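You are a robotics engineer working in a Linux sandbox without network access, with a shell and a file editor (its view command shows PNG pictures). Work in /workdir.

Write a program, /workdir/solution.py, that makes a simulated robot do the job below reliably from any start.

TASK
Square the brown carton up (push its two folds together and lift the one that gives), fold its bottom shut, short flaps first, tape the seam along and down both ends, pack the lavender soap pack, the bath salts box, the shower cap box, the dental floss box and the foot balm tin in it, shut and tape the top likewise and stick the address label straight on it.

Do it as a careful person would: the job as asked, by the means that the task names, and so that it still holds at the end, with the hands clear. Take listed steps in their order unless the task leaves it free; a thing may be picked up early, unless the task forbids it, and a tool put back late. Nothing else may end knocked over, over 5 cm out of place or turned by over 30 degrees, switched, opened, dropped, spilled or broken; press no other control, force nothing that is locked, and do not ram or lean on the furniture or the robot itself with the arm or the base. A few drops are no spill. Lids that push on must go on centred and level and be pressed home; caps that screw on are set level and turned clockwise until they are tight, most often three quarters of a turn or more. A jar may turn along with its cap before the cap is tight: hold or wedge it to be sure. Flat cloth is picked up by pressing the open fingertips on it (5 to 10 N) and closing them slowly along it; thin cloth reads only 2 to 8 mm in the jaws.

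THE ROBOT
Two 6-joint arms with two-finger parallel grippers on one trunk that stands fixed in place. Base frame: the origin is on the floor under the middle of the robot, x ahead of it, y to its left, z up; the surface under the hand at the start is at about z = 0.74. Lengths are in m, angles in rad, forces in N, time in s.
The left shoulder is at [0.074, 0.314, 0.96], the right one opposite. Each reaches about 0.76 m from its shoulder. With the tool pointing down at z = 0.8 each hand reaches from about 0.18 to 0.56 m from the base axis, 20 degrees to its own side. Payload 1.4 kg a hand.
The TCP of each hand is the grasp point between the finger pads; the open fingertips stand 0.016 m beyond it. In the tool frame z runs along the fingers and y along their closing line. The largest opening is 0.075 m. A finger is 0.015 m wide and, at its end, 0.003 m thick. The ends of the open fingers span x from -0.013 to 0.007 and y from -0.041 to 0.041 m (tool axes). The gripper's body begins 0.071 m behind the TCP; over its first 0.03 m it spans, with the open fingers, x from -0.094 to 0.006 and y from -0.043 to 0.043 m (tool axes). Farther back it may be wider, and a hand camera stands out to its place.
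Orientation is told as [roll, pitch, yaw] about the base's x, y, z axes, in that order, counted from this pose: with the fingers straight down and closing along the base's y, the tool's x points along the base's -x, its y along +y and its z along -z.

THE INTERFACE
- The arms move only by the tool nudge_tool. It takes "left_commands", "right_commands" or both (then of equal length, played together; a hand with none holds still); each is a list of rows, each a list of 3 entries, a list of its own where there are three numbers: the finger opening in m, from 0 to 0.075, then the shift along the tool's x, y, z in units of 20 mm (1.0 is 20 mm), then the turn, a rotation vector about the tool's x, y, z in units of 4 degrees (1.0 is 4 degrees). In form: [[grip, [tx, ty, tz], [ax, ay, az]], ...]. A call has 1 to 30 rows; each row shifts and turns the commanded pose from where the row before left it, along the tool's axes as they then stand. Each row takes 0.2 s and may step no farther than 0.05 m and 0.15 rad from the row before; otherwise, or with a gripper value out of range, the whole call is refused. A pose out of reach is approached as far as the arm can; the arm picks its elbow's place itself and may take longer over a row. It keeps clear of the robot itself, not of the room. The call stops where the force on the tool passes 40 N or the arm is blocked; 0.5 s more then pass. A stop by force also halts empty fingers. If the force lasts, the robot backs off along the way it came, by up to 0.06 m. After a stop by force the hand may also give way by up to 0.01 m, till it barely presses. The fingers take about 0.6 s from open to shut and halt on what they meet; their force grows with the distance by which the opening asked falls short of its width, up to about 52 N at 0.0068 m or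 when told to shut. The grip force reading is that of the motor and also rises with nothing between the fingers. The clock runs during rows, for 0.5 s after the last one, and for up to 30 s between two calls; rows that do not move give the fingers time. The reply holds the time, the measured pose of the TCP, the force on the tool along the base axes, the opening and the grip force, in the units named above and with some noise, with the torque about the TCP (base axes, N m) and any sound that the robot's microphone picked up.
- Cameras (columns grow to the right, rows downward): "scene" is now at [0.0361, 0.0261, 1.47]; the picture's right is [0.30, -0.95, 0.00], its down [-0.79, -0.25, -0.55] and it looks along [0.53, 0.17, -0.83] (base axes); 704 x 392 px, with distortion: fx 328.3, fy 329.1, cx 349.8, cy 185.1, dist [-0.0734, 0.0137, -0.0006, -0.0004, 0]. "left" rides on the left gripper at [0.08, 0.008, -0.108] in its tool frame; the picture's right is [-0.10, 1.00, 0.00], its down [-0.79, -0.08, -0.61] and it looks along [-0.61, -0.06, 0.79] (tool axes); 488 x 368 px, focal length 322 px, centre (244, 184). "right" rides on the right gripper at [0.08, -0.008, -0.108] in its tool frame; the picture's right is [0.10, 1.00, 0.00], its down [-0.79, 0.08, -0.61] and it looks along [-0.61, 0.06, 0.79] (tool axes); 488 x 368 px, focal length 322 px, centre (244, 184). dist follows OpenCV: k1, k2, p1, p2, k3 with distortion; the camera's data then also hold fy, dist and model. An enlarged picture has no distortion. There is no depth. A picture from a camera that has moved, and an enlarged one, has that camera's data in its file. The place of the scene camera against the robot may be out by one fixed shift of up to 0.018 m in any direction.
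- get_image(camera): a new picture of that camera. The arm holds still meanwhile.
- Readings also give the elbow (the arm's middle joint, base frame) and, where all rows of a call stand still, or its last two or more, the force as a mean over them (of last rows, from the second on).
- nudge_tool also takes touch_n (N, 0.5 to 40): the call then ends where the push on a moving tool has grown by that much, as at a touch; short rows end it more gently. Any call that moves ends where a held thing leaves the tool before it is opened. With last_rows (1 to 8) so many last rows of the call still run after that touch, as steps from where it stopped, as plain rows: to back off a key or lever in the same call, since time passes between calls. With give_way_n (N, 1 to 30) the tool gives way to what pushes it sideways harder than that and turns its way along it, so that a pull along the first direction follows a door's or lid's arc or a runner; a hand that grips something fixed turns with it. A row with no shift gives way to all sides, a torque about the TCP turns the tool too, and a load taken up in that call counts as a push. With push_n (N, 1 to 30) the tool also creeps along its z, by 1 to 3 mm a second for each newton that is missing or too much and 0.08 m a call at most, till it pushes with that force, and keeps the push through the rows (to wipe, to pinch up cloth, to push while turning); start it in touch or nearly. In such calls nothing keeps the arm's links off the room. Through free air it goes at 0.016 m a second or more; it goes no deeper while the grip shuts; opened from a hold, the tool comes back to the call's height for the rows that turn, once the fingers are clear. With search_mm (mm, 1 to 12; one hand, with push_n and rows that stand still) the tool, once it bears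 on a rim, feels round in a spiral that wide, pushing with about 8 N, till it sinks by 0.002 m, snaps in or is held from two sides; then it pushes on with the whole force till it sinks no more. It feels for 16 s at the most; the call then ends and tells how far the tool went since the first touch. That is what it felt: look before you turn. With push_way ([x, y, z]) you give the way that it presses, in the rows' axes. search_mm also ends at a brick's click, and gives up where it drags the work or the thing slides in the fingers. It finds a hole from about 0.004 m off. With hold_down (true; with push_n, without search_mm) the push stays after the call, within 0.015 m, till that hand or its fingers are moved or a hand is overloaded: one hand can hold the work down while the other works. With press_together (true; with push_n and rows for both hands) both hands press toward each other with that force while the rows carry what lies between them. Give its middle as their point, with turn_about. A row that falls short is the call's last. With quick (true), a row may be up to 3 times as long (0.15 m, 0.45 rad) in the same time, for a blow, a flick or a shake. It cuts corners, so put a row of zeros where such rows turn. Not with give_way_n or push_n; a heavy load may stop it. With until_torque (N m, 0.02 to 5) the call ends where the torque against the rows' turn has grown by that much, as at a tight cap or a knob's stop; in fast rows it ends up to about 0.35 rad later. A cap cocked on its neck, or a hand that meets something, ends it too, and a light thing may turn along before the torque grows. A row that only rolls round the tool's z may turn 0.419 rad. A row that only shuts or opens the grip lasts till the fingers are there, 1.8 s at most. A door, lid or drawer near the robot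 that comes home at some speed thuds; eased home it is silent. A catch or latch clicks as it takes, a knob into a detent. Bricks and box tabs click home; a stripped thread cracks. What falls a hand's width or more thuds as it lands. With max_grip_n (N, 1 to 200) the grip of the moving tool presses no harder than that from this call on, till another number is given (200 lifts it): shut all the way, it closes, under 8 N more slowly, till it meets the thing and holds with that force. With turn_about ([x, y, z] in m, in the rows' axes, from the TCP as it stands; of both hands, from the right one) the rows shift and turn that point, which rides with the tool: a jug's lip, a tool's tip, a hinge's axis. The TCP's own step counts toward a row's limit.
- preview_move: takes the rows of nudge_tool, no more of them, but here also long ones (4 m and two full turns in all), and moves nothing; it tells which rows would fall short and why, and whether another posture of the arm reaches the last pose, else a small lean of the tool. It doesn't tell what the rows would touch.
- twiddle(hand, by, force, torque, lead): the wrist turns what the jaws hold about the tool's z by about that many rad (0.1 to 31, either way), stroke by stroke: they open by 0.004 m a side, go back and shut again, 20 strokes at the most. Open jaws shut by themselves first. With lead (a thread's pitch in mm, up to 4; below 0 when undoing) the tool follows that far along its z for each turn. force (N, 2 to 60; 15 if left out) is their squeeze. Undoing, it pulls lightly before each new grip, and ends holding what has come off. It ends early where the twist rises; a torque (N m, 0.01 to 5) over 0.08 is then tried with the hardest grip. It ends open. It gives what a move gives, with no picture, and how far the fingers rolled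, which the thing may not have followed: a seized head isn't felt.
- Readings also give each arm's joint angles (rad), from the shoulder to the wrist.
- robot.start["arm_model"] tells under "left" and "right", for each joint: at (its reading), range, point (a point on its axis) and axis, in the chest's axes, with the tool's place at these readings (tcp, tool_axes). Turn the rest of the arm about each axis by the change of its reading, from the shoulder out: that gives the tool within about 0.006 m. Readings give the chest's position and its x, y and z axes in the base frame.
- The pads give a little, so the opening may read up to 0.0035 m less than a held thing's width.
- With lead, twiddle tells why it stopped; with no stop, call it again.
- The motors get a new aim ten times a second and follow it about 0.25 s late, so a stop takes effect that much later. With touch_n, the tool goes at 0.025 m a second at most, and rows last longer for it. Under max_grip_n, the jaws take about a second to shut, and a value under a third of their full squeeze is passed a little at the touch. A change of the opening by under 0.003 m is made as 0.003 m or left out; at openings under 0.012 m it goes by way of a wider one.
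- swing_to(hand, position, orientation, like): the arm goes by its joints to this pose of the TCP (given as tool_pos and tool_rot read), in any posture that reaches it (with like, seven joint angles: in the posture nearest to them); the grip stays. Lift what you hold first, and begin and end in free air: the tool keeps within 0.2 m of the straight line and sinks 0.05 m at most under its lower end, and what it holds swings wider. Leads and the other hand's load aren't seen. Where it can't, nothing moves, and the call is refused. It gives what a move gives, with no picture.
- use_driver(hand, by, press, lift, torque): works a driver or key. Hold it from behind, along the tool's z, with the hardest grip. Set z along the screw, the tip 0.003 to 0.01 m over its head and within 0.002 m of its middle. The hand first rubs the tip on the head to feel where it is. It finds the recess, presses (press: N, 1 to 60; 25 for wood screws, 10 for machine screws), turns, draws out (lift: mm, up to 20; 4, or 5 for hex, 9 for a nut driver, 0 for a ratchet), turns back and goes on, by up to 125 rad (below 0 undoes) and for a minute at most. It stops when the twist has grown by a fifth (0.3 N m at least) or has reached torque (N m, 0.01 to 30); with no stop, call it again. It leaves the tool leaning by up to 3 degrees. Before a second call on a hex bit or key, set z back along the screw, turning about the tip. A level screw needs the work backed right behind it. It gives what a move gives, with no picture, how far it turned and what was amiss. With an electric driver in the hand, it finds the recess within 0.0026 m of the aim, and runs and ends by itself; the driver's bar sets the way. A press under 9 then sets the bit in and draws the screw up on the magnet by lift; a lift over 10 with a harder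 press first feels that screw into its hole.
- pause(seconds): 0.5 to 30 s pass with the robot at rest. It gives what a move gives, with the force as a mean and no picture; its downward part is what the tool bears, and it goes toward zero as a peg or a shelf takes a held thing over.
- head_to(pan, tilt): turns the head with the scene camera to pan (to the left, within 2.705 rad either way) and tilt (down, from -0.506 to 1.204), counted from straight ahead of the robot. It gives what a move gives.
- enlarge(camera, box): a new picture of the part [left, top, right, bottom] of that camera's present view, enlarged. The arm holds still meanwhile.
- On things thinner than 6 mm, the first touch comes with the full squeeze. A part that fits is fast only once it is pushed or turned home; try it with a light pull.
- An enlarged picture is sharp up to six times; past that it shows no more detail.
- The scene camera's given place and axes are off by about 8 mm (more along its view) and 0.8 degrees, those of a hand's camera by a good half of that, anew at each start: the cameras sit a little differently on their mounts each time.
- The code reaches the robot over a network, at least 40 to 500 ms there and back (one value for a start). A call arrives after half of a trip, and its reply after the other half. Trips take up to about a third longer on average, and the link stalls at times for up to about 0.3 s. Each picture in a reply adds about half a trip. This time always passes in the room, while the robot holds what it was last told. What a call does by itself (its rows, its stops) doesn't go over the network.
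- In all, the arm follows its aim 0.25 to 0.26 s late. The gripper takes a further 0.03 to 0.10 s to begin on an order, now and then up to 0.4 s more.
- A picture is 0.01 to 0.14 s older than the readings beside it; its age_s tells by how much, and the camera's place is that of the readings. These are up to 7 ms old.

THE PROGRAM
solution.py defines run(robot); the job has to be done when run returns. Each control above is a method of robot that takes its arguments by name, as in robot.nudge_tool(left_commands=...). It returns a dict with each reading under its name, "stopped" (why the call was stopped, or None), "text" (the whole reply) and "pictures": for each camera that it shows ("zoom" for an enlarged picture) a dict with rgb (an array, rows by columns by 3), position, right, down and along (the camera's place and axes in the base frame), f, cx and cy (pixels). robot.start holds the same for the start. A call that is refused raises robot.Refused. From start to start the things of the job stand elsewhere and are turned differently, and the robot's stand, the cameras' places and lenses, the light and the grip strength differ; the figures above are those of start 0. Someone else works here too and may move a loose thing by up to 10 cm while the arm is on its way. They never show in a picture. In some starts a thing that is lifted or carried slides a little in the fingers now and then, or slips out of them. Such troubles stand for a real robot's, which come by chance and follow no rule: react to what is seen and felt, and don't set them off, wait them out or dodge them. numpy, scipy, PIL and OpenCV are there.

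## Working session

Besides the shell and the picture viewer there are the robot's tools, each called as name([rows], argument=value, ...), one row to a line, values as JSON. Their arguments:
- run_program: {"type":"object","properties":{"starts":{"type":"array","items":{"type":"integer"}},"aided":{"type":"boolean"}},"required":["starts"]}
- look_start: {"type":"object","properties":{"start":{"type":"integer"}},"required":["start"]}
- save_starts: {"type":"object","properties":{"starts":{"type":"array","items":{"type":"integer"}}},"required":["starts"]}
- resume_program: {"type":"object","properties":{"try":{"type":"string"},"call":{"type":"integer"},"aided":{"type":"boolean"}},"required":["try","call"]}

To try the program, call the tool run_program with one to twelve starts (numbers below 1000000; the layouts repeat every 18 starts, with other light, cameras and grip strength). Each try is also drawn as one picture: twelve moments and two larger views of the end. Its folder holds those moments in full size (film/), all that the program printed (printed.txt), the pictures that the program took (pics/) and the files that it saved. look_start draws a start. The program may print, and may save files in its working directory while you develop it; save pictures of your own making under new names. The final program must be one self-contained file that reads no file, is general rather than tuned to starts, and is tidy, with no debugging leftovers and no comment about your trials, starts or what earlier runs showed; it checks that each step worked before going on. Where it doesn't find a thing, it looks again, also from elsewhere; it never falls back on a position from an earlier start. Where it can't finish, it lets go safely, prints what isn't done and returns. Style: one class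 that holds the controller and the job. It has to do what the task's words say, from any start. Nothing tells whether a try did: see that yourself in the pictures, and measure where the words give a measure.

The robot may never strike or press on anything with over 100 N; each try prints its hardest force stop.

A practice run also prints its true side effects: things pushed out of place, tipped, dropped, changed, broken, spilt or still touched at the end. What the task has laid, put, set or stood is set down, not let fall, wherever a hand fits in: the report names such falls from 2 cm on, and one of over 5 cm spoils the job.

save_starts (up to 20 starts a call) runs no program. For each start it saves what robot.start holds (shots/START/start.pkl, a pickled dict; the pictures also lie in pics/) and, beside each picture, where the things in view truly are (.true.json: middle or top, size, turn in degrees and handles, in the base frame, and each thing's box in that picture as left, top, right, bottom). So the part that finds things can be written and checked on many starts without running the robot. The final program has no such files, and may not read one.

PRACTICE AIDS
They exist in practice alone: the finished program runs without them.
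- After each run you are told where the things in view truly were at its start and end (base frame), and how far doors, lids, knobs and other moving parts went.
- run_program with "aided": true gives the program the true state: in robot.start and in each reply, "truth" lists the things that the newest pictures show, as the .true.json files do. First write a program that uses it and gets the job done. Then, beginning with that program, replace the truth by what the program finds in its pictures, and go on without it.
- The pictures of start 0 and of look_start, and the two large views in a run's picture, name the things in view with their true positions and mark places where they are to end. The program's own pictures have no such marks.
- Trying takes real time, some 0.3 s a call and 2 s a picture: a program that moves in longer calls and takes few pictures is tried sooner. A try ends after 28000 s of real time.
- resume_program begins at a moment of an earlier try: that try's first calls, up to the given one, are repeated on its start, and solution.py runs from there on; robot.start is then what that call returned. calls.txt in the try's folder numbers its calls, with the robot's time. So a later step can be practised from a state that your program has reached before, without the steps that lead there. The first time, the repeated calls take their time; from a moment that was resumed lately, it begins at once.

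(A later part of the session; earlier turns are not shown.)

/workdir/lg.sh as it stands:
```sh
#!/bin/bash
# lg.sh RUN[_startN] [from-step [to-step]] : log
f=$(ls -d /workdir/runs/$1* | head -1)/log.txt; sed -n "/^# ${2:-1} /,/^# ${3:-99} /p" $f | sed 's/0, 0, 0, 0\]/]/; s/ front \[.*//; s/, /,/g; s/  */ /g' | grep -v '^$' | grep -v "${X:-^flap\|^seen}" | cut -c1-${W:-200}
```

run_program(starts=[6,24,60,78,96,114], aided=true)

```text
start 6: the program ran to its end; ended at 1136 s after 642 calls; force stops 0; side effects: none; picture: runs/139_start6/film.png
truly, at the start (base frame, m): lavender soap pack middle [0.339, -0.041, 0.754], turned 102.0 degrees; brown carton inside top [0.209, -0.213, 0.818], turned -140.0 degrees; bath salts box middle [0.385, -0.117, 0.759], turned -140.0 degrees; shower cap box middle [0.449, -0.18, 0.751], turned -132.0 degrees; dental floss box middle [0.518, -0.11, 0.75], turned 18.0 degrees; foot balm tin middle [0.419, 0.04, 0.752], turned -81.0 degrees; address label middle [0.251, -0.619, 0.815], turned -135.0 degrees; brown carton left top flap middle [0.32, -0.289, 0.748], turned to 0.0 degrees (shut 90.0, open 0.0); brown carton left wall middle [0.265, -0.224, 0.748], turned to 2.0 degrees (shut 90.0, open 0.0); brown carton front top flap middle [0.295, -0.315, 0.742], turned to 0.0 degrees (shut 90.0, open 0.0); brown carton left bottom flap middle [0.21, -0.159, 0.748], turned to 0.0 degrees (shut 90.0, open 0.0); brown carton back top flap middle [0.181, -0.412, 0.751], turned to 0.0 degrees (shut 90.0, open 0.0); brown carton front bottom flap middle [0.18, -0.179, 0.742], turned to 0.0 degrees (shut 90.0, open 0.0); brown carton back wall middle [0.124, -0.344, 0.751], turned to 178.0 degrees (shut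 90.0, open 0.0); label feeder middle [0.269, -0.637, 0.777], turned -135.0 degrees
truly, at the end (base frame, m): lavender soap pack middle [0.531, 0.2, 0.754], turned 136.0 degrees; brown carton inside top [0.428, 0.056, 0.818], turned -176.0 degrees; bath salts box middle [0.553, 0.117, 0.759], turned -86.0 degrees; shower cap box middle [0.471, 0.179, 0.751], turned -39.0 degrees; dental floss box middle [0.605, 0.135, 0.75], turned 20.0 degrees; foot balm tin middle [0.604, 0.078, 0.752], turned 15.0 degrees; address label middle [0.251, -0.619, 0.815], turned -135.0 degrees; label feeder middle [0.269, -0.637, 0.777], turned -135.0 degrees; blue tape gun middle [-0.026, -0.576, 0.769], turned -35.0 degrees; brown carton back bottom flap middle [0.275, 0.089, 0.751], turned to 0.1 degrees (shut 90.0, open 0.0); brown carton back top flap middle [0.289, -0.089, 0.751], turned to 0.0 degrees (shut 90.0, open 0.0); carton leaflet middle [0.43, -0.784, 0.873], turned -135.0 degrees
truly, parts that move: brown carton left top flap turns from 90 (shut) to 0 (open) degrees: 0 at the start, 0 to 0 on the way, 0 at the end; brown carton left wall turns from 90 (shut) to 0 (open) degrees: 2 at the start, 2 to 2 on the way, 2 at the end; brown carton front top flap turns from 90 (shut) to 0 (open) degrees: 0 at the start, 0 to 0 on the way, 0 at the end; brown carton left bottom flap turns from 90 (shut) to 0 (open) degrees: 0 at the start, 0 to 0 on the way, -0 at the end; brown carton back top flap turns from 90 (shut) to 0 (open) degrees: 0 at the start, 0 to 0 on the way, 0 at the end; brown carton front bottom flap turns from 90 (shut) to 0 (open) degrees: 0 at the start, 0 to 0 on the way, 0 at the end; brown carton back wall turns from 90 (shut) to 0 (open) degrees: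 178 at the start, 178 to 178 on the way, 178 at the end; brown carton back bottom flap turns from 90 (shut) to 0 (open) degrees: 0 at the start, 0 to 0.1 on the way, 0.1 at the end
? step 1  the carton does not come along make_room:1572
? step 1  the dental floss box is nowhere to be seen make_room:1564 find:1159
? step 1  the carton does not come along make_room:1572
? step 1  the carton does not come along make_room:1572
? step 1  the dental floss box is nowhere to be seen make_room:1564 find:1159
? step 1  the carton does not come along make_room:1572
?face lavender soap pack [75, 28, 50] [1000, 1000, 103, 138]
? step 1  the dental floss box is nowhere to be seen make_room:1570 look_round:1221 find:1159

start 24: the program ran to its end; ended at 2187 s after 986 calls; force stops 0; side effects: none; picture: runs/139_start24/film.png
truly, at the start (base frame, m): lavender soap pack middle [0.339, -0.041, 0.754], turned 102.0 degrees; brown carton inside top [0.209, -0.213, 0.818], turned -140.0 degrees; bath salts box middle [0.385, -0.117, 0.759], turned -140.0 degrees; shower cap box middle [0.449, -0.18, 0.751], turned -132.0 degrees; dental floss box middle [0.518, -0.11, 0.75], turned 18.0 degrees; foot balm tin middle [0.419, 0.04, 0.752], turned -81.0 degrees; address label middle [0.251, -0.619, 0.815], turned -135.0 degrees; brown carton front top flap middle [0.295, -0.315, 0.742], turned to 0.0 degrees (shut 90.0, open 0.0); brown carton left top flap middle [0.32, -0.289, 0.748], turned to 0.0 degrees (shut 90.0, open 0.0); brown carton back top flap middle [0.181, -0.412, 0.751], turned to 0.0 degrees (shut 90.0, open 0.0); brown carton left wall middle [0.265, -0.224, 0.748], turned to 2.0 degrees (shut 90.0, open 0.0); brown carton back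 wall middle [0.124, -0.344, 0.751], turned to 178.0 degrees (shut 90.0, open 0.0); brown carton front bottom flap middle [0.181, -0.179, 0.742], turned to 0.0 degrees (shut 90.0, open 0.0); brown carton left bottom flap middle [0.21, -0.159, 0.748], turned to 0.0 degrees (shut 90.0, open 0.0); label feeder middle [0.27, -0.637, 0.777], turned -135.0 degrees; blue tape gun middle [-0.026, -0.576, 0.769], turned -35.0 degrees
truly, at the end (base frame, m): brown carton middle [0.412, -0.242, 0.792], turned -110.0 degrees; address label middle [0.369, -0.224, 0.845], turned -20.0 degrees; brown carton right top flap middle [0.315, -0.284, 0.839], turned to 90.0 degrees (shut 90.0, open 0.0); brown carton right wall middle [0.302, -0.32, 0.792], turned to 90.6 degrees (shut 90.0, open 0.0); brown carton front top flap middle [0.376, -0.229, 0.843], turned to 90.3 degrees (shut 90.0, open 0.0); brown carton back top flap middle [0.304, -0.2, 0.843], turned to 90.2 degrees (shut 90.0, open 0.0); brown carton back wall middle [0.268, -0.187, 0.792], turned to 89.4 degrees (shut 90.0, open 0.0); label feeder middle [0.269, -0.637, 0.777], turned -135.0 degrees; brown carton left top flap middle [0.365, -0.145, 0.839], turned to 90.0 degrees (shut 90.0, open 0.0); brown carton left wall middle [0.379, -0.11, 0.792], turned to 90.6 degrees (shut 90.0, open 0.0); blue tape gun middle [-0.031, -0.577, 0.769], turned -36.0 degrees; carton leaflet middle [0.431, -0.784, 0.873], turned -135.0 degrees
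truly, parts that move: brown carton front top flap turns from 90 (shut) to 0 (open) degrees: 0 at the start, -2.2 to 90.3 on the way, 90.3 at the end; brown carton left top flap turns from 90 (shut) to 0 (open) degrees: 0 at the start, -20.3 to 134.2 on the way, 90 at the end; brown carton back top flap turns from 90 (shut) to 0 (open) degrees: 0 at the start, -1.2 to 90.3 on the way, 90.2 at the end; brown carton left wall turns from 90 (shut) to 0 (open) degrees: 2 at the start, 2 to 135 on the way, 90.6 at the end; brown carton back wall turns from 90 (shut) to 0 (open) degrees: 178 at the start, 45 to 178 on the way, 89.4 at the end; brown carton front bottom flap turns from 90 (shut) to 0 (open) degrees: 0 at the start, -2.3 to 90.4 on the way, 90 at the end; brown carton left bottom flap turns from 90 (shut) to 0 (open) degrees: 0 at the start, -0.2 to 152.4 on the way, 89.7 at the end; brown carton back bottom flap turns from 90 (shut) to 0 (open) degrees: 0 at the start, -86.2 to 90.4 on the way, 90 at the end
? step 1  the carton does not come along make_room:1572
?face foot balm tin [51, 25, 51] [1000, 1000, 619, 619]
?still foot balm tin False 0.6187263566723077
The carton is packed, taped and labelled.

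start 60: the program ran to its end; ended at 2215 s after 1045 calls; force stops 0; side effects: none; picture: runs/139_start60/film.png
truly, at the start (base frame, m): lavender soap pack middle [0.339, -0.041, 0.754], turned 102.0 degrees; brown carton inside top [0.209, -0.213, 0.818], turned -140.0 degrees; bath salts box middle [0.385, -0.117, 0.759], turned -140.0 degrees; shower cap box middle [0.449, -0.18, 0.751], turned -132.0 degrees; dental floss box middle [0.518, -0.11, 0.75], turned 18.0 degrees; foot balm tin middle [0.419, 0.04, 0.752], turned -81.0 degrees; address label middle [0.251, -0.619, 0.815], turned -135.0 degrees; brown carton left top flap middle [0.32, -0.289, 0.748], turned to 0.0 degrees (shut 90.0, open 0.0); brown carton front top flap middle [0.295, -0.315, 0.742], turned to 0.0 degrees (shut 90.0, open 0.0); brown carton left wall middle [0.265, -0.224, 0.748], turned to 2.0 degrees (shut 90.0, open 0.0); brown carton back top flap middle [0.181, -0.412, 0.751], turned to 0.0 degrees (shut 90.0, open 0.0); brown carton back wall middle [0.124, -0.344, 0.751], turned to 178.0 degrees (shut 90.0, open 0.0); brown carton left bottom flap middle [0.21, -0.159, 0.748], turned to 0.0 degrees (shut 90.0, open 0.0); brown carton front bottom flap middle [0.181, -0.179, 0.742], turned to 0.0 degrees (shut 90.0, open 0.0); label feeder middle [0.27, -0.637, 0.777], turned -135.0 degrees; blue tape gun middle [-0.026, -0.576, 0.769], turned -35.0 degrees
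truly, at the end (base frame, m): brown carton middle [0.419, -0.246, 0.792], turned -123.0 degrees; brown carton inside top [0.355, -0.205, 0.748], turned -123.0 degrees; address label middle [0.388, -0.218, 0.845], turned -33.0 degrees; brown carton right top flap middle [0.315, -0.266, 0.839], turned to 90.0 degrees (shut 90.0, open 0.0); brown carton right wall middle [0.294, -0.298, 0.792], turned to 90.4 degrees (shut 90.0, open 0.0); brown carton front top flap middle [0.387, -0.226, 0.843], turned to 90.3 degrees (shut 90.0, open 0.0); brown carton back top flap middle [0.323, -0.182, 0.843], turned to 90.3 degrees (shut 90.0, open 0.0); label feeder middle [0.27, -0.637, 0.777], turned -135.0 degrees; brown carton back wall middle [0.291, -0.162, 0.792], turned to 89.6 degrees (shut 90.0, open 0.0); brown carton left top flap middle [0.395, -0.142, 0.839], turned to 90.0 degrees (shut 90.0, open 0.0); brown carton left wall middle [0.416, -0.11, 0.792], turned to 90.4 degrees (shut 90.0, open 0.0); blue tape gun middle [-0.036, -0.574, 0.769], turned -37.0 degrees; carton leaflet middle [0.431, -0.784, 0.873], turned -135.0 degrees
truly, parts that move: brown carton left top flap turns from 90 (shut) to 0 (open) degrees: 0 at the start, -20.5 to 134.2 on the way, 90 at the end; brown carton front top flap turns from 90 (shut) to 0 (open) degrees: 0 at the start, -2.9 to 90.3 on the way, 90.3 at the end; brown carton left wall turns from 90 (shut) to 0 (open) degrees: 2 at the start, 2 to 135 on the way, 90.4 at the end; brown carton back top flap turns from 90 (shut) to 0 (open) degrees: 0 at the start, -0.8 to 90.3 on the way, 90.3 at the end; brown carton back wall turns from 90 (shut) to 0 (open) degrees: 178 at the start, 45 to 178 on the way, 89.6 at the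 end; brown carton left bottom flap turns from 90 (shut) to 0 (open) degrees: 0 at the start, -0.1 to 146.5 on the way, 89.7 at the end; brown carton front bottom flap turns from 90 (shut) to 0 (open) degrees: 0 at the start, -7.1 to 90.3 on the way, 90 at the end; brown carton back bottom flap turns from 90 (shut) to 0 (open) degrees: 0 at the start, -87.7 to 90.3 on the way, 90 at the end
?said left hand out of reach, approached as far as the arm can: row 17 (row 17: the arm would meet the other arm; sh travel:1016 take:2284 pack:2779
?desync left [-96, 83, 91, -7, 97, -85]
?said left hand out of reach, approached as far as the arm can: row 6 (row 6: the arm would meet the other arm; shor travel:1016 take:2284 pack:2779
?desync left [-95, 91, 64, -16, 17, -33]
?said left hand out of reach, approached as far as the arm can: row 12 (row 12: the arm would meet the other arm; sh travel:1016 take:2284 pack:2779
?desync left [-92, 66, 125, 73, -198, 64]
? step 9  the left arm does not follow its command pack:2779 take:2284 travel:1027
?face bath salts box [70, 38, 45] [32, 32, 22, 54]
?still bath salts box [-8, 13, 0] 0.02196586805304851
? step 10  the bath salts box has been moved pack:2779 take:2286
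?face bath salts box [70, 45, 38] [53, 26, 53, 67]
?still bath salts box [3, 2, 0] 0.025747663531999976
? step 10  the bath salts box has been moved pack:2779 take:2286
?face bath salts box [70, 38, 45] [32, 32, 20, 74]
?still bath salts box [-12, 18, 0] 0.02037894388978931
? step 10  the bath salts box has been moved pack:2779 take:2286
?desync left [0, 1, -4, 1, 0, -57]
?desync left [2, -1, 2, -7, 0, -58]
?desync left [-1, -7, 10, -9, -2, -58]
? step 17  the left arm does not follow its command tape:2573 run_tape:2610 travel:1027
The carton is packed, taped and labelled.

start 78: the program ran to its end; ended at 1931 s after 907 calls; force stops 0; side effects: none; picture: runs/139_start78/film.png
truly, at the start (base frame, m): lavender soap pack middle [0.339, -0.041, 0.754], turned 102.0 degrees; brown carton inside top [0.209, -0.213, 0.818], turned -140.0 degrees; bath salts box middle [0.385, -0.117, 0.759], turned -140.0 degrees; shower cap box middle [0.449, -0.18, 0.751], turned -132.0 degrees; dental floss box middle [0.518, -0.11, 0.75], turned 18.0 degrees; foot balm tin middle [0.419, 0.04, 0.752], turned -81.0 degrees; address label middle [0.251, -0.619, 0.815], turned -135.0 degrees; brown carton left top flap middle [0.32, -0.289, 0.748], turned to 0.0 degrees (shut 90.0, open 0.0); brown carton left wall middle [0.265, -0.224, 0.748], turned to 2.0 degrees (shut 90.0, open 0.0); brown carton front top flap middle [0.295, -0.315, 0.742], turned to 0.0 degrees (shut 90.0, open 0.0); brown carton left bottom flap middle [0.21, -0.159, 0.748], turned to 0.0 degrees (shut 90.0, open 0.0); brown carton back top flap middle [0.181, -0.412, 0.751], turned to 0.0 degrees (shut 90.0, open 0.0); brown carton front bottom flap middle [0.181, -0.179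, 0.742], turned to 0.0 degrees (shut 90.0, open 0.0); brown carton back wall middle [0.124, -0.344, 0.751], turned to 178.0 degrees (shut 90.0, open 0.0); label feeder middle [0.27, -0.637, 0.777], turned -135.0 degrees
truly, at the end (base frame, m): brown carton middle [0.285, -0.129, 0.792], turned 62.0 degrees; address label middle [0.377, -0.176, 0.845], turned -29.0 degrees; brown carton left top flap middle [0.318, -0.231, 0.839], turned to 90.0 degrees (shut 90.0, open 0.0); brown carton left wall middle [0.3, -0.265, 0.792], turned to 90.5 degrees (shut 90.0, open 0.0); brown carton back top flap middle [0.386, -0.185, 0.843], turned to 90.3 degrees (shut 90.0, open 0.0); brown carton front top flap middle [0.319, -0.147, 0.843], turned to 90.3 degrees (shut 90.0, open 0.0); label feeder middle [0.27, -0.637, 0.777], turned -135.0 degrees; brown carton back wall middle [0.42, -0.203, 0.792], turned to 89.5 degrees (shut 90.0, open 0.0); brown carton right top flap middle [0.387, -0.101, 0.839], turned to 90.0 degrees (shut 90.0, open 0.0); blue tape gun middle [-0.028, -0.581, 0.769], turned -36.0 degrees; brown carton right wall middle [0.406, -0.068, 0.792], turned to 90.5 degrees (shut 90.0, open 0.0); carton leaflet middle [0.431, -0.784, 0.873], turned -135.0 degrees
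truly, parts that move: brown carton left top flap turns from 90 (shut) to 0 (open) degrees: 0 at the start, -20.5 to 134.1 on the way, 90 at the end; brown carton left wall turns from 90 (shut) to 0 (open) degrees: 2 at the start, 2 to 135 on the way, 90.5 at the end; brown carton front top flap turns from 90 (shut) to 0 (open) degrees: 0 at the start, -2.4 to 90.3 on the way, 90.3 at the end; brown carton left bottom flap turns from 90 (shut) to 0 (open) degrees: 0 at the start, -0.1 to 154.9 on the way, 89.7 at the end; brown carton back top flap turns from 90 (shut) to 0 (open) degrees: 0 at the start, -1.7 to 90.3 on the way, 90.3 at the end; brown carton front bottom flap turns from 90 (shut) to 0 (open) degrees: 0 at the start, -6.6 to 90.4 on the way, 90 at the end; brown carton back wall turns from 90 (shut) to 0 (open) degrees: 178 at the start, 45 to 178 on the way, 89.5 at the end; brown carton back bottom flap turns from 90 (shut) to 0 (open) degrees: 0 at the start, -86.7 to 90.4 on the way, 90 at the end
?look again 0.01072906393509376
The carton is packed, taped and labelled.

start 96: the program ran to its end; ended at 2136 s after 934 calls; force stops 0; side effects: none; picture: runs/139_start96/film.png
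truly, at the start (base frame, m): lavender soap pack middle [0.339, -0.041, 0.754], turned 102.0 degrees; brown carton inside top [0.209, -0.213, 0.818], turned -140.0 degrees; bath salts box middle [0.385, -0.117, 0.759], turned -140.0 degrees; shower cap box middle [0.449, -0.18, 0.751], turned -132.0 degrees; dental floss box middle [0.518, -0.11, 0.75], turned 18.0 degrees; foot balm tin middle [0.419, 0.04, 0.752], turned -81.0 degrees; address label middle [0.251, -0.619, 0.815], turned -135.0 degrees; brown carton left top flap middle [0.32, -0.289, 0.748], turned to 0.0 degrees (shut 90.0, open 0.0); brown carton left wall middle [0.265, -0.224, 0.748], turned to 2.0 degrees (shut 90.0, open 0.0); brown carton front top flap middle [0.295, -0.315, 0.742], turned to 0.0 degrees (shut 90.0, open 0.0); brown carton back top flap middle [0.181, -0.412, 0.751], turned to 0.0 degrees (shut 90.0, open 0.0); brown carton left bottom flap middle [0.21, -0.159, 0.748], turned to 0.0 degrees (shut 90.0, open 0.0); brown carton back wall middle [0.124, -0.344, 0.751], turned to 178.0 degrees (shut 90.0, open 0.0); brown carton front bottom flap middle [0.181, -0.179, 0.742], turned to 0.0 degrees (shut 90.0, open 0.0); label feeder middle [0.27, -0.637, 0.777], turned -135.0 degrees
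truly, at the end (base frame, m): brown carton middle [0.326, -0.329, 0.792], turned 117.0 degrees; address label middle [0.355, -0.313, 0.845], turned 35.0 degrees; brown carton front top flap middle [0.36, -0.312, 0.843], turned to 90.2 degrees (shut 90.0, open 0.0); brown carton left top flap middle [0.429, -0.361, 0.839], turned to 89.9 degrees (shut 90.0, open 0.0); brown carton right top flap middle [0.361, -0.23, 0.839], turned to 90.0 degrees (shut 90.0, open 0.0); brown carton back top flap middle [0.43, -0.279, 0.843], turned to 90.3 degrees (shut 90.0, open 0.0); brown carton left wall middle [0.446, -0.395, 0.792], turned to 90.7 degrees (shut 90.0, open 0.0); brown carton right wall middle [0.345, -0.196, 0.792], turned to 90.7 degrees (shut 90.0, open 0.0); label feeder middle [0.27, -0.637, 0.777], turned -135.0 degrees; brown carton back wall middle [0.464, -0.262, 0.792], turned to 89.3 degrees (shut 90.0, open 0.0); blue tape gun middle [-0.024, -0.565, 0.769], turned -36.0 degrees; carton leaflet middle [0.431, -0.784, 0.873], turned -135.0 degrees
truly, parts that move: brown carton left top flap turns from 90 (shut) to 0 (open) degrees: 0 at the start, -19.9 to 134.2 on the way, 89.9 at the end; brown carton left wall turns from 90 (shut) to 0 (open) degrees: 2 at the start, 2 to 135 on the way, 90.7 at the end; brown carton front top flap turns from 90 (shut) to 0 (open) degrees: 0 at the start, -2.6 to 90.3 on the way, 90.2 at the end; brown carton back top flap turns from 90 (shut) to 0 (open) degrees: 0 at the start, -2.8 to 90.3 on the way, 90.3 at the end; brown carton left bottom flap turns from 90 (shut) to 0 (open) degrees: 0 at the start, -0.1 to 155.2 on the way, 89.7 at the end; brown carton back wall turns from 90 (shut) to 0 (open) degrees: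 178 at the start, 45 to 178 on the way, 89.3 at the end; brown carton front bottom flap turns from 90 (shut) to 0 (open) degrees: 0 at the start, -12.3 to 90.5 on the way, 90 at the end; brown carton back bottom flap turns from 90 (shut) to 0 (open) degrees: 0 at the start, -88.1 to 90.6 on the way, 90 at the end
? step 1  the dental floss box is not between the fingers make_room:1565 shift:2722 take:2291 check_grip:2306
? step 7  the tape gun has shifted in the fingers tape:2570 line_up:2477
?said left hand out of reach, approached as far as the arm can: row 3 (row 3: the arm would meet the other arm; shor press_on:2108 hold_down:2132 stand_on_end:2203
?still lavender soap pack False 0.07530040535196345
The carton is packed, taped and labelled.

start 114: the program ran to its end; ended at 1432 s after 764 calls; force stops 0; side effects: none; picture: runs/139_start114/film.png
truly, at the start (base frame, m): lavender soap pack middle [0.339, -0.041, 0.754], turned 102.0 degrees; brown carton inside top [0.209, -0.213, 0.818], turned -140.0 degrees; bath salts box middle [0.385, -0.117, 0.759], turned -140.0 degrees; shower cap box middle [0.449, -0.18, 0.751], turned -132.0 degrees; dental floss box middle [0.518, -0.11, 0.75], turned 18.0 degrees; foot balm tin middle [0.419, 0.04, 0.752], turned -81.0 degrees; address label middle [0.251, -0.619, 0.815], turned -135.0 degrees; brown carton left top flap middle [0.32, -0.289, 0.748], turned to 0.0 degrees (shut 90.0, open 0.0); brown carton left wall middle [0.265, -0.224, 0.748], turned to 2.0 degrees (shut 90.0, open 0.0); brown carton front top flap middle [0.295, -0.315, 0.742], turned to 0.0 degrees (shut 90.0, open 0.0); brown carton left bottom flap middle [0.21, -0.159, 0.748], turned to 0.0 degrees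 (shut 90.0, open 0.0); brown carton back top flap middle [0.181, -0.412, 0.751], turned to 0.0 degrees (shut 90.0, open 0.0); brown carton back wall middle [0.124, -0.344, 0.751], turned to 178.0 degrees (shut 90.0, open 0.0); brown carton front bottom flap middle [0.18, -0.179, 0.742], turned to 0.0 degrees (shut 90.0, open 0.0); label feeder middle [0.269, -0.637, 0.777], turned -135.0 degrees
truly, at the end (base frame, m): brown carton middle [0.438, 0.005, 0.742], turned -169.0 degrees; lavender soap pack middle [0.535, 0.202, 0.754], turned -66.0 degrees; brown carton inside top [0.429, 0.049, 0.818], turned -169.0 degrees; bath salts box middle [0.563, 0.118, 0.759], turned -46.0 degrees; shower cap box middle [0.477, 0.182, 0.751], turned -35.0 degrees; dental floss box middle [0.613, 0.151, 0.75], turned 144.0 degrees; foot balm tin middle [0.608, 0.07, 0.752], turned -130.0 degrees; address label middle [0.251, -0.619, 0.815], turned -135.0 degrees; brown carton left bottom flap middle [0.456, 0.095, 0.748], turned to -0.0 degrees (shut 90.0, open 0.0); label feeder middle [0.269, -0.637, 0.777], turned -135.0 degrees; brown carton front bottom flap middle [0.42, 0.092, 0.742], turned to 0.0 degrees (shut 90.0, open 0.0); brown carton left wall middle [0.472, 0.012, 0.748], turned to 2.0 degrees (shut 90.0, open 0.0); blue tape gun middle [-0.026, -0.576, 0.769], turned -35.0 degrees; brown carton back top flap middle [0.308, -0.111, 0.751], turned to 0.0 degrees (shut 90.0, open 0.0); wall lamp plug middle [0.749, 0.046, 1.122], turned -135.0 degrees; brown carton back bottom flap middle [0.273, 0.063, 0.751], turned to 0.1 degrees (shut 90.0, open 0.0)
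truly, parts that move: brown carton left top flap turns from 90 (shut) to 0 (open) degrees: 0 at the start, 0 to 0 on the way, 0 at the end; brown carton left wall turns from 90 (shut) to 0 (open) degrees: 2 at the start, 2 to 2 on the way, 2 at the end; brown carton front top flap turns from 90 (shut) to 0 (open) degrees: 0 at the start, 0 to 0 on the way, 0 at the end; brown carton left bottom flap turns from 90 (shut) to 0 (open) degrees: 0 at the start, 0 to 0 on the way, -0 at the end; brown carton back top flap turns from 90 (shut) to 0 (open) degrees: 0 at the start, 0 to 0 on the way, 0 at the end; brown carton back wall turns from 90 (shut) to 0 (open) degrees: 178 at the start, 178 to 178 on the way, 178 at the end; brown carton front bottom flap turns from 90 (shut) to 0 (open) degrees: 0 at the start, 0 to 0 on the way, 0 at the end; brown carton back bottom flap turns from 90 (shut) to 0 (open) degrees: 0 at the start, 0 to 0.1 on the way, 0.1 at the end
? step 0  the right hand has no view of the carton look_round:1212 calibrate:1411
? step 0  the right hand has no view of the carton look_round:1212 calibrate:1411
? step 0  the right hand has no view of the carton look_round:1212 calibrate:1411
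? step 1  the carton does not come along make_room:1572
? step 1  the carton does not come along make_room:1572
? step 1  the carton does not come along make_room:1572
? step 1  the carton does not come along make_room:1572
?face dental floss box [50, 20, 45] [1000, 1000, 311, 315]
? step 1  the carton does not come along make_room:1572
? step 1  the carton does not come along make_room:1572
? step 1  the carton does not come along make_room:1572
```

```bash
cd /workdir; for s in 6 114 24 60 78 96; do echo == $s; W=170 ./lg.sh 139_start$s 1 4 | grep '^!plan\|^!slide\|^!pinch\|MOVED\|^!pull\|^? \|found carton\|cmdgap' | head -22; done
```

```text
== 6
!cmdgap [207,-82,153] take 2296
found carton s [160,-297,-140] [-20,-2,0] 21
!pull [286,-194,746] [508,22,740] [-88,13,-31] [19]
MOVED brown carton [185,259,0,-36,0] pull:1554 make_room:1569
MOVED bath salts box [15,3,0,6,0] pull:1554 make_room:1569
MOVED shower cap box [-1,16,0,6,0] pull:1554 make_room:1569
found carton s [326,9,-177] [-22,3,-1] 20
? step 1 the carton does not come along make_room:1572
found carton s [330,7,-176] 29
!pull [492,18,746] [511,17,740] [-40,1,-99] [20]
MOVED bath salts box [4,] pull:1554 make_room:1569
found carton s [335,7,4] 20
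? step 1 the carton does not come along make_room:1572
found carton s [341,9,-175] 27
!pull [502,23,746] [518,22,740] [-45,2,-95] [20]
found carton s [341,11,-176] 18
? step 1 the carton does not come along make_room:1572
found carton s [337,5,-176] 31
!pull [499,17,746] [513,18,740] [-28,1,-115] [20]
found carton s [339,4,-175] 20
? step 1 the carton does not come along make_room:1572
found carton s [338,4,-175] 30
== 114
MOVED dental floss box [4,-1,0,2,0] grip:843 take:2289 shift:2722
MOVED lavender soap pack [1,-1,0,-5,0] grip:843 take:2289 shift:2722
!cmdgap [341,10,67] travel 1016
!cmdgap [344,10,67] lay 2316
!cmdgap [344,10,67] lay 2318
!cmdgap [344,10,67] grip 843
!cmdgap [340,10,67] lay 2322
found carton s [159,-296,-141] [-21,-1,-1] 22
!pull [286,-193,746] [511,22,740] [-94,12,-35] [19]
MOVED brown carton [191,253,0,-29,0] pull:1554 make_room:1569
MOVED bath salts box [21,8,0,-19,0] pull:1554 make_room:1569
MOVED shower cap box [-1,20,0,11,0] pull:1554 make_room:1569
found carton s [338,-6,-170] [-18,2,-1] 19
? step 1 the carton does not come along make_room:1572
found carton s [339,-12,-169] 26
!pull [498,17,746] [515,17,740] [-51,2,-91] [20]
MOVED bath salts box [4,1,0,-2,0] pull:1555 make_room:1569
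found carton s [347,-11,-169] 17
MOVED brown carton [5,] travel:1016 calibrate:1413 look_round:1212
? step 1 the carton does not come along make_room:1572
found carton s [343,-10,-169] 25
!pull [500,20,746] [511,17,740] [-44,1,-97] [20]
== 24
MOVED lavender soap pack [1,0,0,-5,0] grip:843 take:2289 shift:2722
!cmdgap [512,10,155] travel 1016
~ [-1,1,-1,1,0,-4]~~ [0,1,0,0,0,-4]!cmdgap [513,10,155] lay 2316
!cmdgap [513,10,155] lay 2318
!cmdgap [513,10,155] grip 843
!cmdgap [512,10,155] lay 2322
MOVED bath salts box [1,2,0,-12,0] grip:843 take:2289 shift:2722
found carton s [160,-299,39] [-20,-4,179] 25
!pull [286,-197,746] [302,-212,740] [-120,18,-43] [18]
MOVED brown carton [6,-4,0,-1,0] pull:1554 make_room:1569
found carton s [165,-303,-143] [-20,-4,-1] 23
? step 1 the carton does not come along make_room:1572
found carton s [165,-301,-143] 23
!pull [295,-203,746] [511,18,740] [-85,13,-51] [19]
found carton s [402,-119,-129] [-14,-4,-1] 18
MOVED brown carton [218,195,0,13,0] travel:1016 park:1443 views:1141
found carton s [399,-122,-129] [-17,-7,-1] 16
!slide [ 0.4 -0.1 -3.58 -0. 0. -0.13 0.04 120.44 29.6 -31.85 0.14 0.01 179.51 0.34 13.75] [11]
found carton s [400,-113,-132] 16
!pinch [-10] [0,3,54,56]
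!pinch [-10] [1,4,54,56]
!plan [-22,86,348,-79,373,-83] [1,1] [-22,33,25,-162,60,89,-54,-46,6,19] [8]
== 60
!cmdgap [232,1,154] take 2296
found carton s [161,-295,-140] [-20,0,0] 21
!pull [286,-194,746] [506,20,740] [-87,12,-41] [19]
MOVED brown carton [214,187,0,14,0] pull:1554 make_room:1569
found carton s [391,-122,-127] [-17,-2,-1] 16
found carton s [391,-127,-127] 15
!slide [ 0.41 -0.1 -5.56 0. 0. -0.13 0. 99. 15.38 31.71 0.14 -0.02 131.68 0.36 86.81] [12]
found carton s [397,-114,-133] 16
!pinch [-10] [1,3,55,56]
!pinch [-10] [1,3,55,56]
!plan [-21,80,371,-57,336,-114] [1,1] [-20,33,18,-163,48,90,-47,-28,16,8] [8]
!cmdgap [8,67,94] join_in 1728
== 78
!cmdgap [512,10,154] travel 1016
~ [0,0,1,0,0,-4]~~ [0,1,0,0,0,-4]!cmdgap [512,10,154] lay 2316
!cmdgap [512,10,154] lay 2318
!cmdgap [512,10,154] grip 843
!cmdgap [512,10,154] lay 2322
MOVED bath salts box [-2,2,0,4,0] grip:843 take:2289 shift:2722
!cmdgap [205,-20,154] take 2296
found carton s [162,-296,-140] [-19,-1,0] 26
!pull [286,-194,746] [511,21,740] [-97,13,-30] [19]
MOVED brown carton [206,20] pull:1554 make_room:1569
found carton s [372,-95,-140] [-14,0,0] 16
found carton s [374,-100,-141] 16
!slide [ 0.41 -0.1 8.46 0. 0. -0.14 -0.03 126.19 11.52 18.22 0.09 0.02 125.81 0.33 1.38] [12]
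found carton s [387,-100,-137] 16
!slide [ 0.41 -0.1 5.29 -0. 0. -0.12 -0.04 100.96 0. 43.35 0.14 0.02 137.5 0. 70.21] [12]
found carton s [392,-98,-131] 16
!pinch [-10] [0,1,60,61]
!plan [-21,83,354,-100,329,-122] [1,1] [-21,29,25,-165,61,89,-36,-49,12,14] [9]
!cmdgap [240,147,7] square_up 1759
!cmdgap [233,147,5] square_up 1769
!cmdgap [8,125,104] join_in 1728
== 96
MOVED dental floss box [-61,32,0,2,0] take:2288 shift:2722 make_room:1565
? step 1 the dental floss box is not between the fingers make_room:1565 shift:2722 take:2291 check_grip:2306
found carton s [159,-296,-141] [-22,-1,-1] 21
!pull [286,-194,746] [511,18,740] [-79,13,-41] [19]
MOVED brown carton [207,202,0,0,0] pull:1554 make_room:1569
found carton s [373,-97,-140] [-14,-4,0] 16
found carton s [376,-98,-140] 16
!slide [ 0.39 -0.11 7.58 -0.01 -0. -0.14 -0.03 178.76 4.54 -5.66 0.1 0.02 28.82 1.61 156.07] [11]
found carton s [379,-105,-136] 16
!slide [ 0.39 -0.11 2.59 -0. -0. -0.16 -0.04 91.91 5.81 -48.86 0.12 0.01 -80.93 0. -29.97] [11]
found carton s [381,-107,-134] 16
!pinch [-10] [0,0,60,10]
!plan [-20,86,350,-82,321,-132] [1,1] [-23,30,24,-170,64,90,-53,-29,20,11] [6]
!cmdgap [245,147,6] square_up 1758
!cmdgap [242,147,4] square_up 1759
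!cmdgap [239,147,5] square_up 1769
!cmdgap [8,139,119] join_in 1728
```

View /workdir/runs/139_start6/film.png

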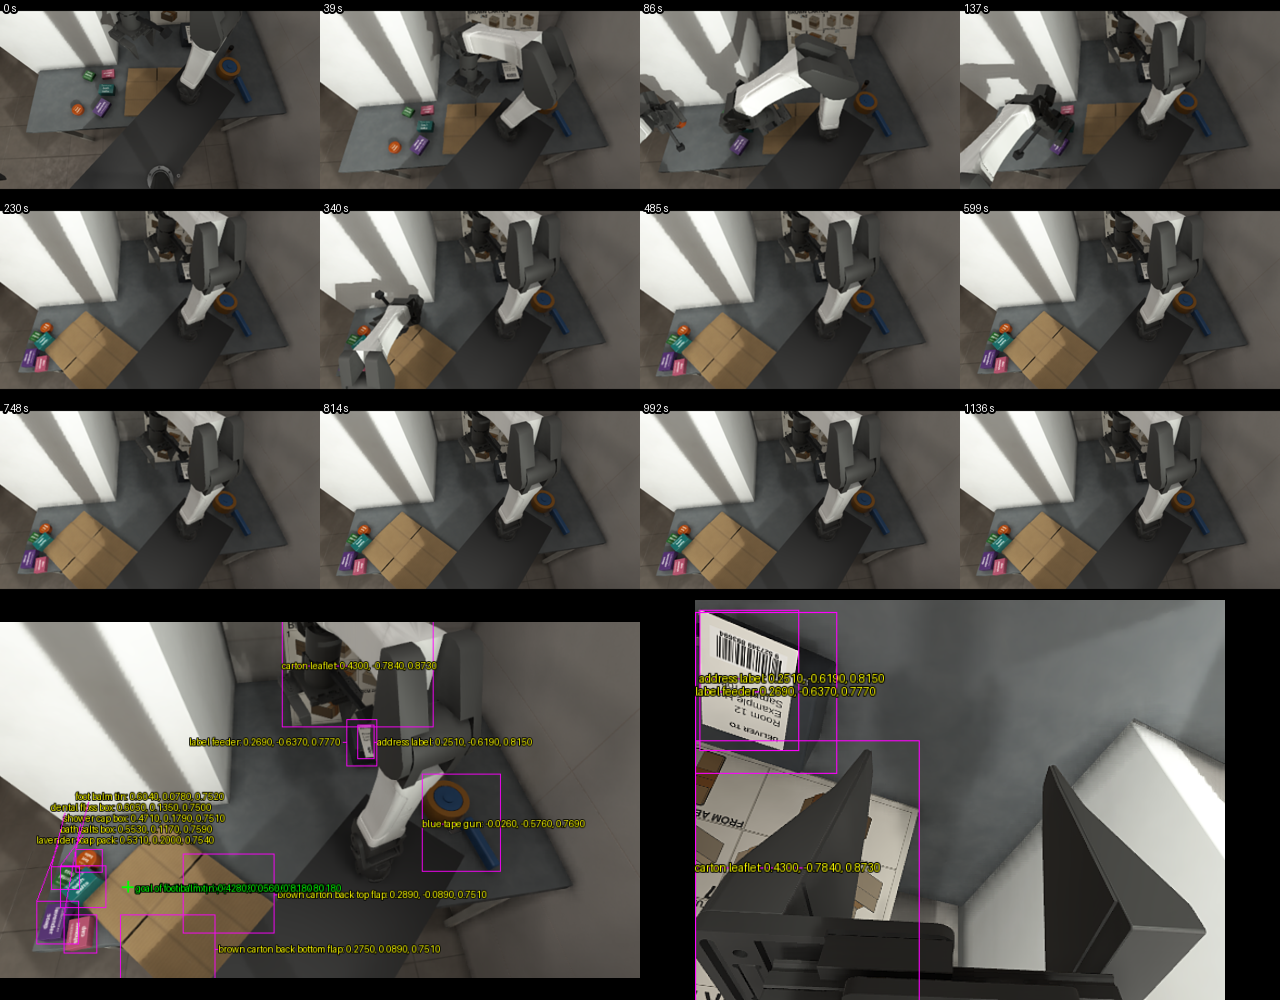

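```bash
cd /workdir && cat src/c_vision.py | sed -n 150,260p; grep -n "^def leaning" -A8 src/a_head.py; grep -n "^SLIDING\|SLIDING =\|SLIDING," src/a_head.py; W=200 ./lg.sh 139_start114 0 1 | head -30; cat mk.sh e.py; grep -n "" runs/139_start6/calls.txt | awk '$2>190 && $2<232' | cut -c1-100
```

```text
        q, margin = inverse(hand, self.looking(hand, point, *draw))
        q = q[margin > 0.15]
        q = q[self.clearance(hand, q, more=self.panels()) > 0.05]
        chosen = [self.aim[hand]]
        while len(chosen) <= min(count, len(q)):
            chosen.append(q[np.linalg.norm((q[:, None] - chosen) * vec(2, 2, 2, 1, 1, 0.6), axis=2).min(1).argmax()])
        return sorted(chosen[1:], key=lambda one: one[5])

    def rough_errors(self, pictures, spread):
        """The further joint errors with which the carton's outline best bounds the card in a hand's pictures."""
        hand, panels, views = pictures[0]['hand'], self.panels(), []
        for picture in pictures:
            numbers, points, normals, _ = outline(picture, panels, 0.008)
            points = np.reshape([apply(panels[number][0], point) for number, point in zip(numbers, points)], (-1, 3))
            views.append((picture, np.where(picture['clear'] > 0, picture['card'], np.nan), points, normals))

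        def rating(*errors):
            errors, total = np.hstack(errors), 0
            for picture, card, points, normals in views:
                camera = self.camera_of(picture, {hand: self.errors[hand] + np.pad(errors, ((0, 0), (0, 6)))})
                pixels = project({**picture, 'pose': camera}, points)
                steps = [sample(card, pixels - gap * normals, np.nan) - sample(card, pixels + gap * normals, np.nan)
                         for gap in (3, 8, 20)]
                total += np.nansum(steps, (0, 2)) / (np.isfinite(steps).sum((0, 2)) + 30)
            return total - 0.015 * ((errors / spread) ** 2).sum(1)

        return self.search(rating, np.outer(spread, (-3, 3)))[0]

    def calibrate(self):
        """Finds the errors of joints and cameras from pictures of the flat carton. Tells whether these agree."""
        middle, panels, points = place(self.carton), carton_panels(FLAT), carton_points(self.carton, FLAT)
        pictures = [self.scene_picture(middle, 0.24)]
        for hand in HANDS:
            views = self.viewpoints(hand, points[points[:, 0] > min(0.2, middle[0])].mean(0), 6)
            if len(views) < 3:
                raise Trouble(f'the {hand} hand has no view of the carton')
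            for q in views:
                self.travel(hand, forward(hand, q))
                pictures.append(hide_plate(self.hand_picture(hand)))
            self.park(hand)
        pictures.append(self.scene_picture(middle, 0.24))

        def errors(x):
            return {'scene': x[3:9], 'left': x[9:21], 'right': x[21:33]}

        def model(x):
            return placed(lying(*x[:3]), panels)

        guess = np.r_[middle[:2], yaw_of(self.carton), np.zeros(30)]
        first = np.concatenate([guess[:3], self.errors['scene']] + [
            self.errors[hand] + np.r_[self.rough_errors([p for p in pictures if p['hand'] == hand], ARM_ERRORS[:6]),
                                      np.zeros(6)]
            for hand in HANDS])
        x, shares = self.fit_outline(pictures, model, guess, np.r_[0.03, 0.03, 3, [0.008] * 6, ARM_ERRORS, ARM_ERRORS],
                                     (24, 16, 10, 6, 4, 3), lambda p, x: self.camera_of(p, errors(x)), first)
        print('!cal', r1(shares, 100), r1(x[:2]), round(x[2], 1), r1(x[3:]))
        for hand in HANDS:
            self.aim[hand] = self.aim[hand] + errors(x)[hand][:6] - self.errors[hand][:6]
        self.carton, self.errors = lying(*x[:3]), errors(x)
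        self.overview['pose'] = self.camera_of(self.overview)
        agreeing = [picture['hand'] for picture, share in zip(pictures, shares) if share > 0.6]
        return agreeing.count(None) == 2 and min(map(agreeing.count, HANDS)) >= 3

    def park(self, *hands):
        for hand in hands:
            rest = moved(0.25, 0.42 * SIDE[hand], 1.0) @ leaning(25 * SIDE[hand], 5)
            if np.linalg.norm(place(self.aimed(hand)) - place(rest)) > 0.02:
                self.travel(hand, rest)
                self.synchronise(hand)

    def look_over(self, flaps=4, shear=3):
        """Takes both arms out of the view and finds the standing carton anew: near where it was, else anywhere.

        Its flaps and its shear may have changed by about so many degrees, and shut flaps may have sprung open.
        """
        def survey(spread):
            return self.survey([picture], (0.012, 0.012, 0), (0, 0, 5), shear, spread * (self.flaps < 75) * [[1], [0]],
                               (30, 20, 12, 6, 3, 3))[0]

        self.park(*HANDS)
        before, foot, shut = (self.carton, self.shear, self.flaps), flat_pose(*self.carton[:2, 3], 0), self.is_shut()
        shape = apply(inv(foot), corners_of(self.panels()))
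        for attempt in range(3):
            picture = self.scene_picture(place(self.carton), 0.24 + 0.06 * attempt)
            T = self.locate('carton', picture, shape) if attempt else foot
            if T is not None:
                self.carton = flat_pose(*T[:2, 3], wrap(yaw_of(T), 180)) @ inv(foot) @ self.carton
                survey(flaps)
                shown = self.read_flaps(picture)
                if shut and (attempt == 2 or shown[::2].any()):
                    self.flaps[UPPER, ::2] = 55
                share = survey(np.where(shown, 1.5, flaps))
                self.read_flaps(picture)
                self.rep('seen',0)
                if share > 0.7:
                    return
            print('?look again', self.misfit)
            self.carton, self.shear, self.flaps = before
        raise Trouble('the carton does not stand as it should')
110:def leaning(azimuth, tilt, spin=0):
111-    """A tool pose with the fingertips at the origin, leaning from straight down toward an azimuth."""
112-    return spun(Z, azimuth) @ spun(-Y, tilt) @ pose(R=DOWN) @ spun(-Z, spin) @ moved(0, 0, -TIP)
113-
114-
115-def between(start, end, share):
116-    share = np.asarray(share, float)[..., None]
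117-    w = rotvec((inv(start) @ end)[..., :3, :3])
118-    return pose(place(start) + share * (place(end) - place(start)), start[..., :3, :3] @ from_rotvec(share * w))
271:OVERBEND, SLIDING, PINCH_PRESS, PINCH_GRIP = 135.0, 8.0, 23.0, 15
# 0 finding the things t=0 cpu=0
!room [449,-252] [-45,88]
found carton s [154,-306,-141] 27
? step 0 the right hand has no view of the carton look_round:1212 calibrate:1411
!room [447,-255] [-45,89]
found carton s [155,-306,-140] [-26,-11,0] 23
? step 0 the right hand has no view of the carton look_round:1212 calibrate:1411
!room [448,-256] [-45,88]
found carton s [156,-306,40] 23
? step 0 the right hand has no view of the carton look_round:1212 calibrate:1411
!room [450,-256] [-45,89]
found carton s [154,-306,-141] 27
!cal [99,95,77,98,82,83,103,76,84,100,100,97,99,99] [167,-292] -140.2 [-2,10,12,4,-3,-5,2,10,19,11,-11,-65,6,2,0,-5,5,4,-4,3,11,44,-15,-11,1,-1,8,0,0,0]
!room [453,-247] [-46,90]
found gun s [-39,-569,-36] 23
~ [-3,-1,1,-1,-1,-1]found label r [239,-630,-48] [-12,-11,-3] 22
found lavender s [328,-40,-78] [-11,1,0] 23
found bath s [373,-115,-140] [-12,2,0] 24
found shower s [436,-179,-133] [-13,1,-1] 13
found dental s [505,-110,19] [-13,0,1] 27
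found foot s [408,41,-15] [-11,1,66] 17
# 1 making room t=221 cpu=8
#!/bin/bash
# mk.sh e.py [run tag]  : with run+tag embeds that saved state and prints the call to resume from
cd /workdir; cat src/[a-w]_*.py src/x_dev.py "$1" > solution.py
if [ -n "$2" ]; then python3 - "$2" "$3" <<'PY'
import sys,glob,base64,pickle,re
d=glob.glob('/workdir/runs/'+sys.argv[1]+'*')[0];f=glob.glob(d+'/**/'+sys.argv[2]+'.pkl',recursive=True)[0];b=open(f,'rb').read()
open('/workdir/solution.py','a').write('\nSTATE=%r\n'%base64.b64encode(b))
c=pickle.loads(b)['_clock'];print(d,c,[l.strip()[:70] for l in open(d+'/calls.txt') if 'pause' in l and any(abs(float(x)-c)<.8 for x in re.findall(r'\d+\.\d+',l))])
PY
fi
python3 -m py_compile solution.py
TRIES=7;QUIET=2
def run(robot): s=go(robot)
108:108 191.2 s nudge_tool
109:109 193.1 s nudge_tool
110:110 194.9 s nudge_tool
111:111 199.2 s nudge_tool
112:112 200.8 s nudge_tool
113:113 201.6 s nudge_tool
114:114 202.8 s nudge_tool
115:115 204.3 s nudge_tool
116:116 207.5 s nudge_tool
117:117 208.3 s swing_to
118:118 208.5 s enlarge
119:119 208.7 s enlarge
120:120 214.8 s nudge_tool
121:121 216.3 s nudge_tool
122:122 217.3 s nudge_tool
123:123 223.9 s nudge_tool
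124:124 225.3 s nudge_tool
125:125 230.4 s nudge_tool
126:126 231.2 s swing_to
```

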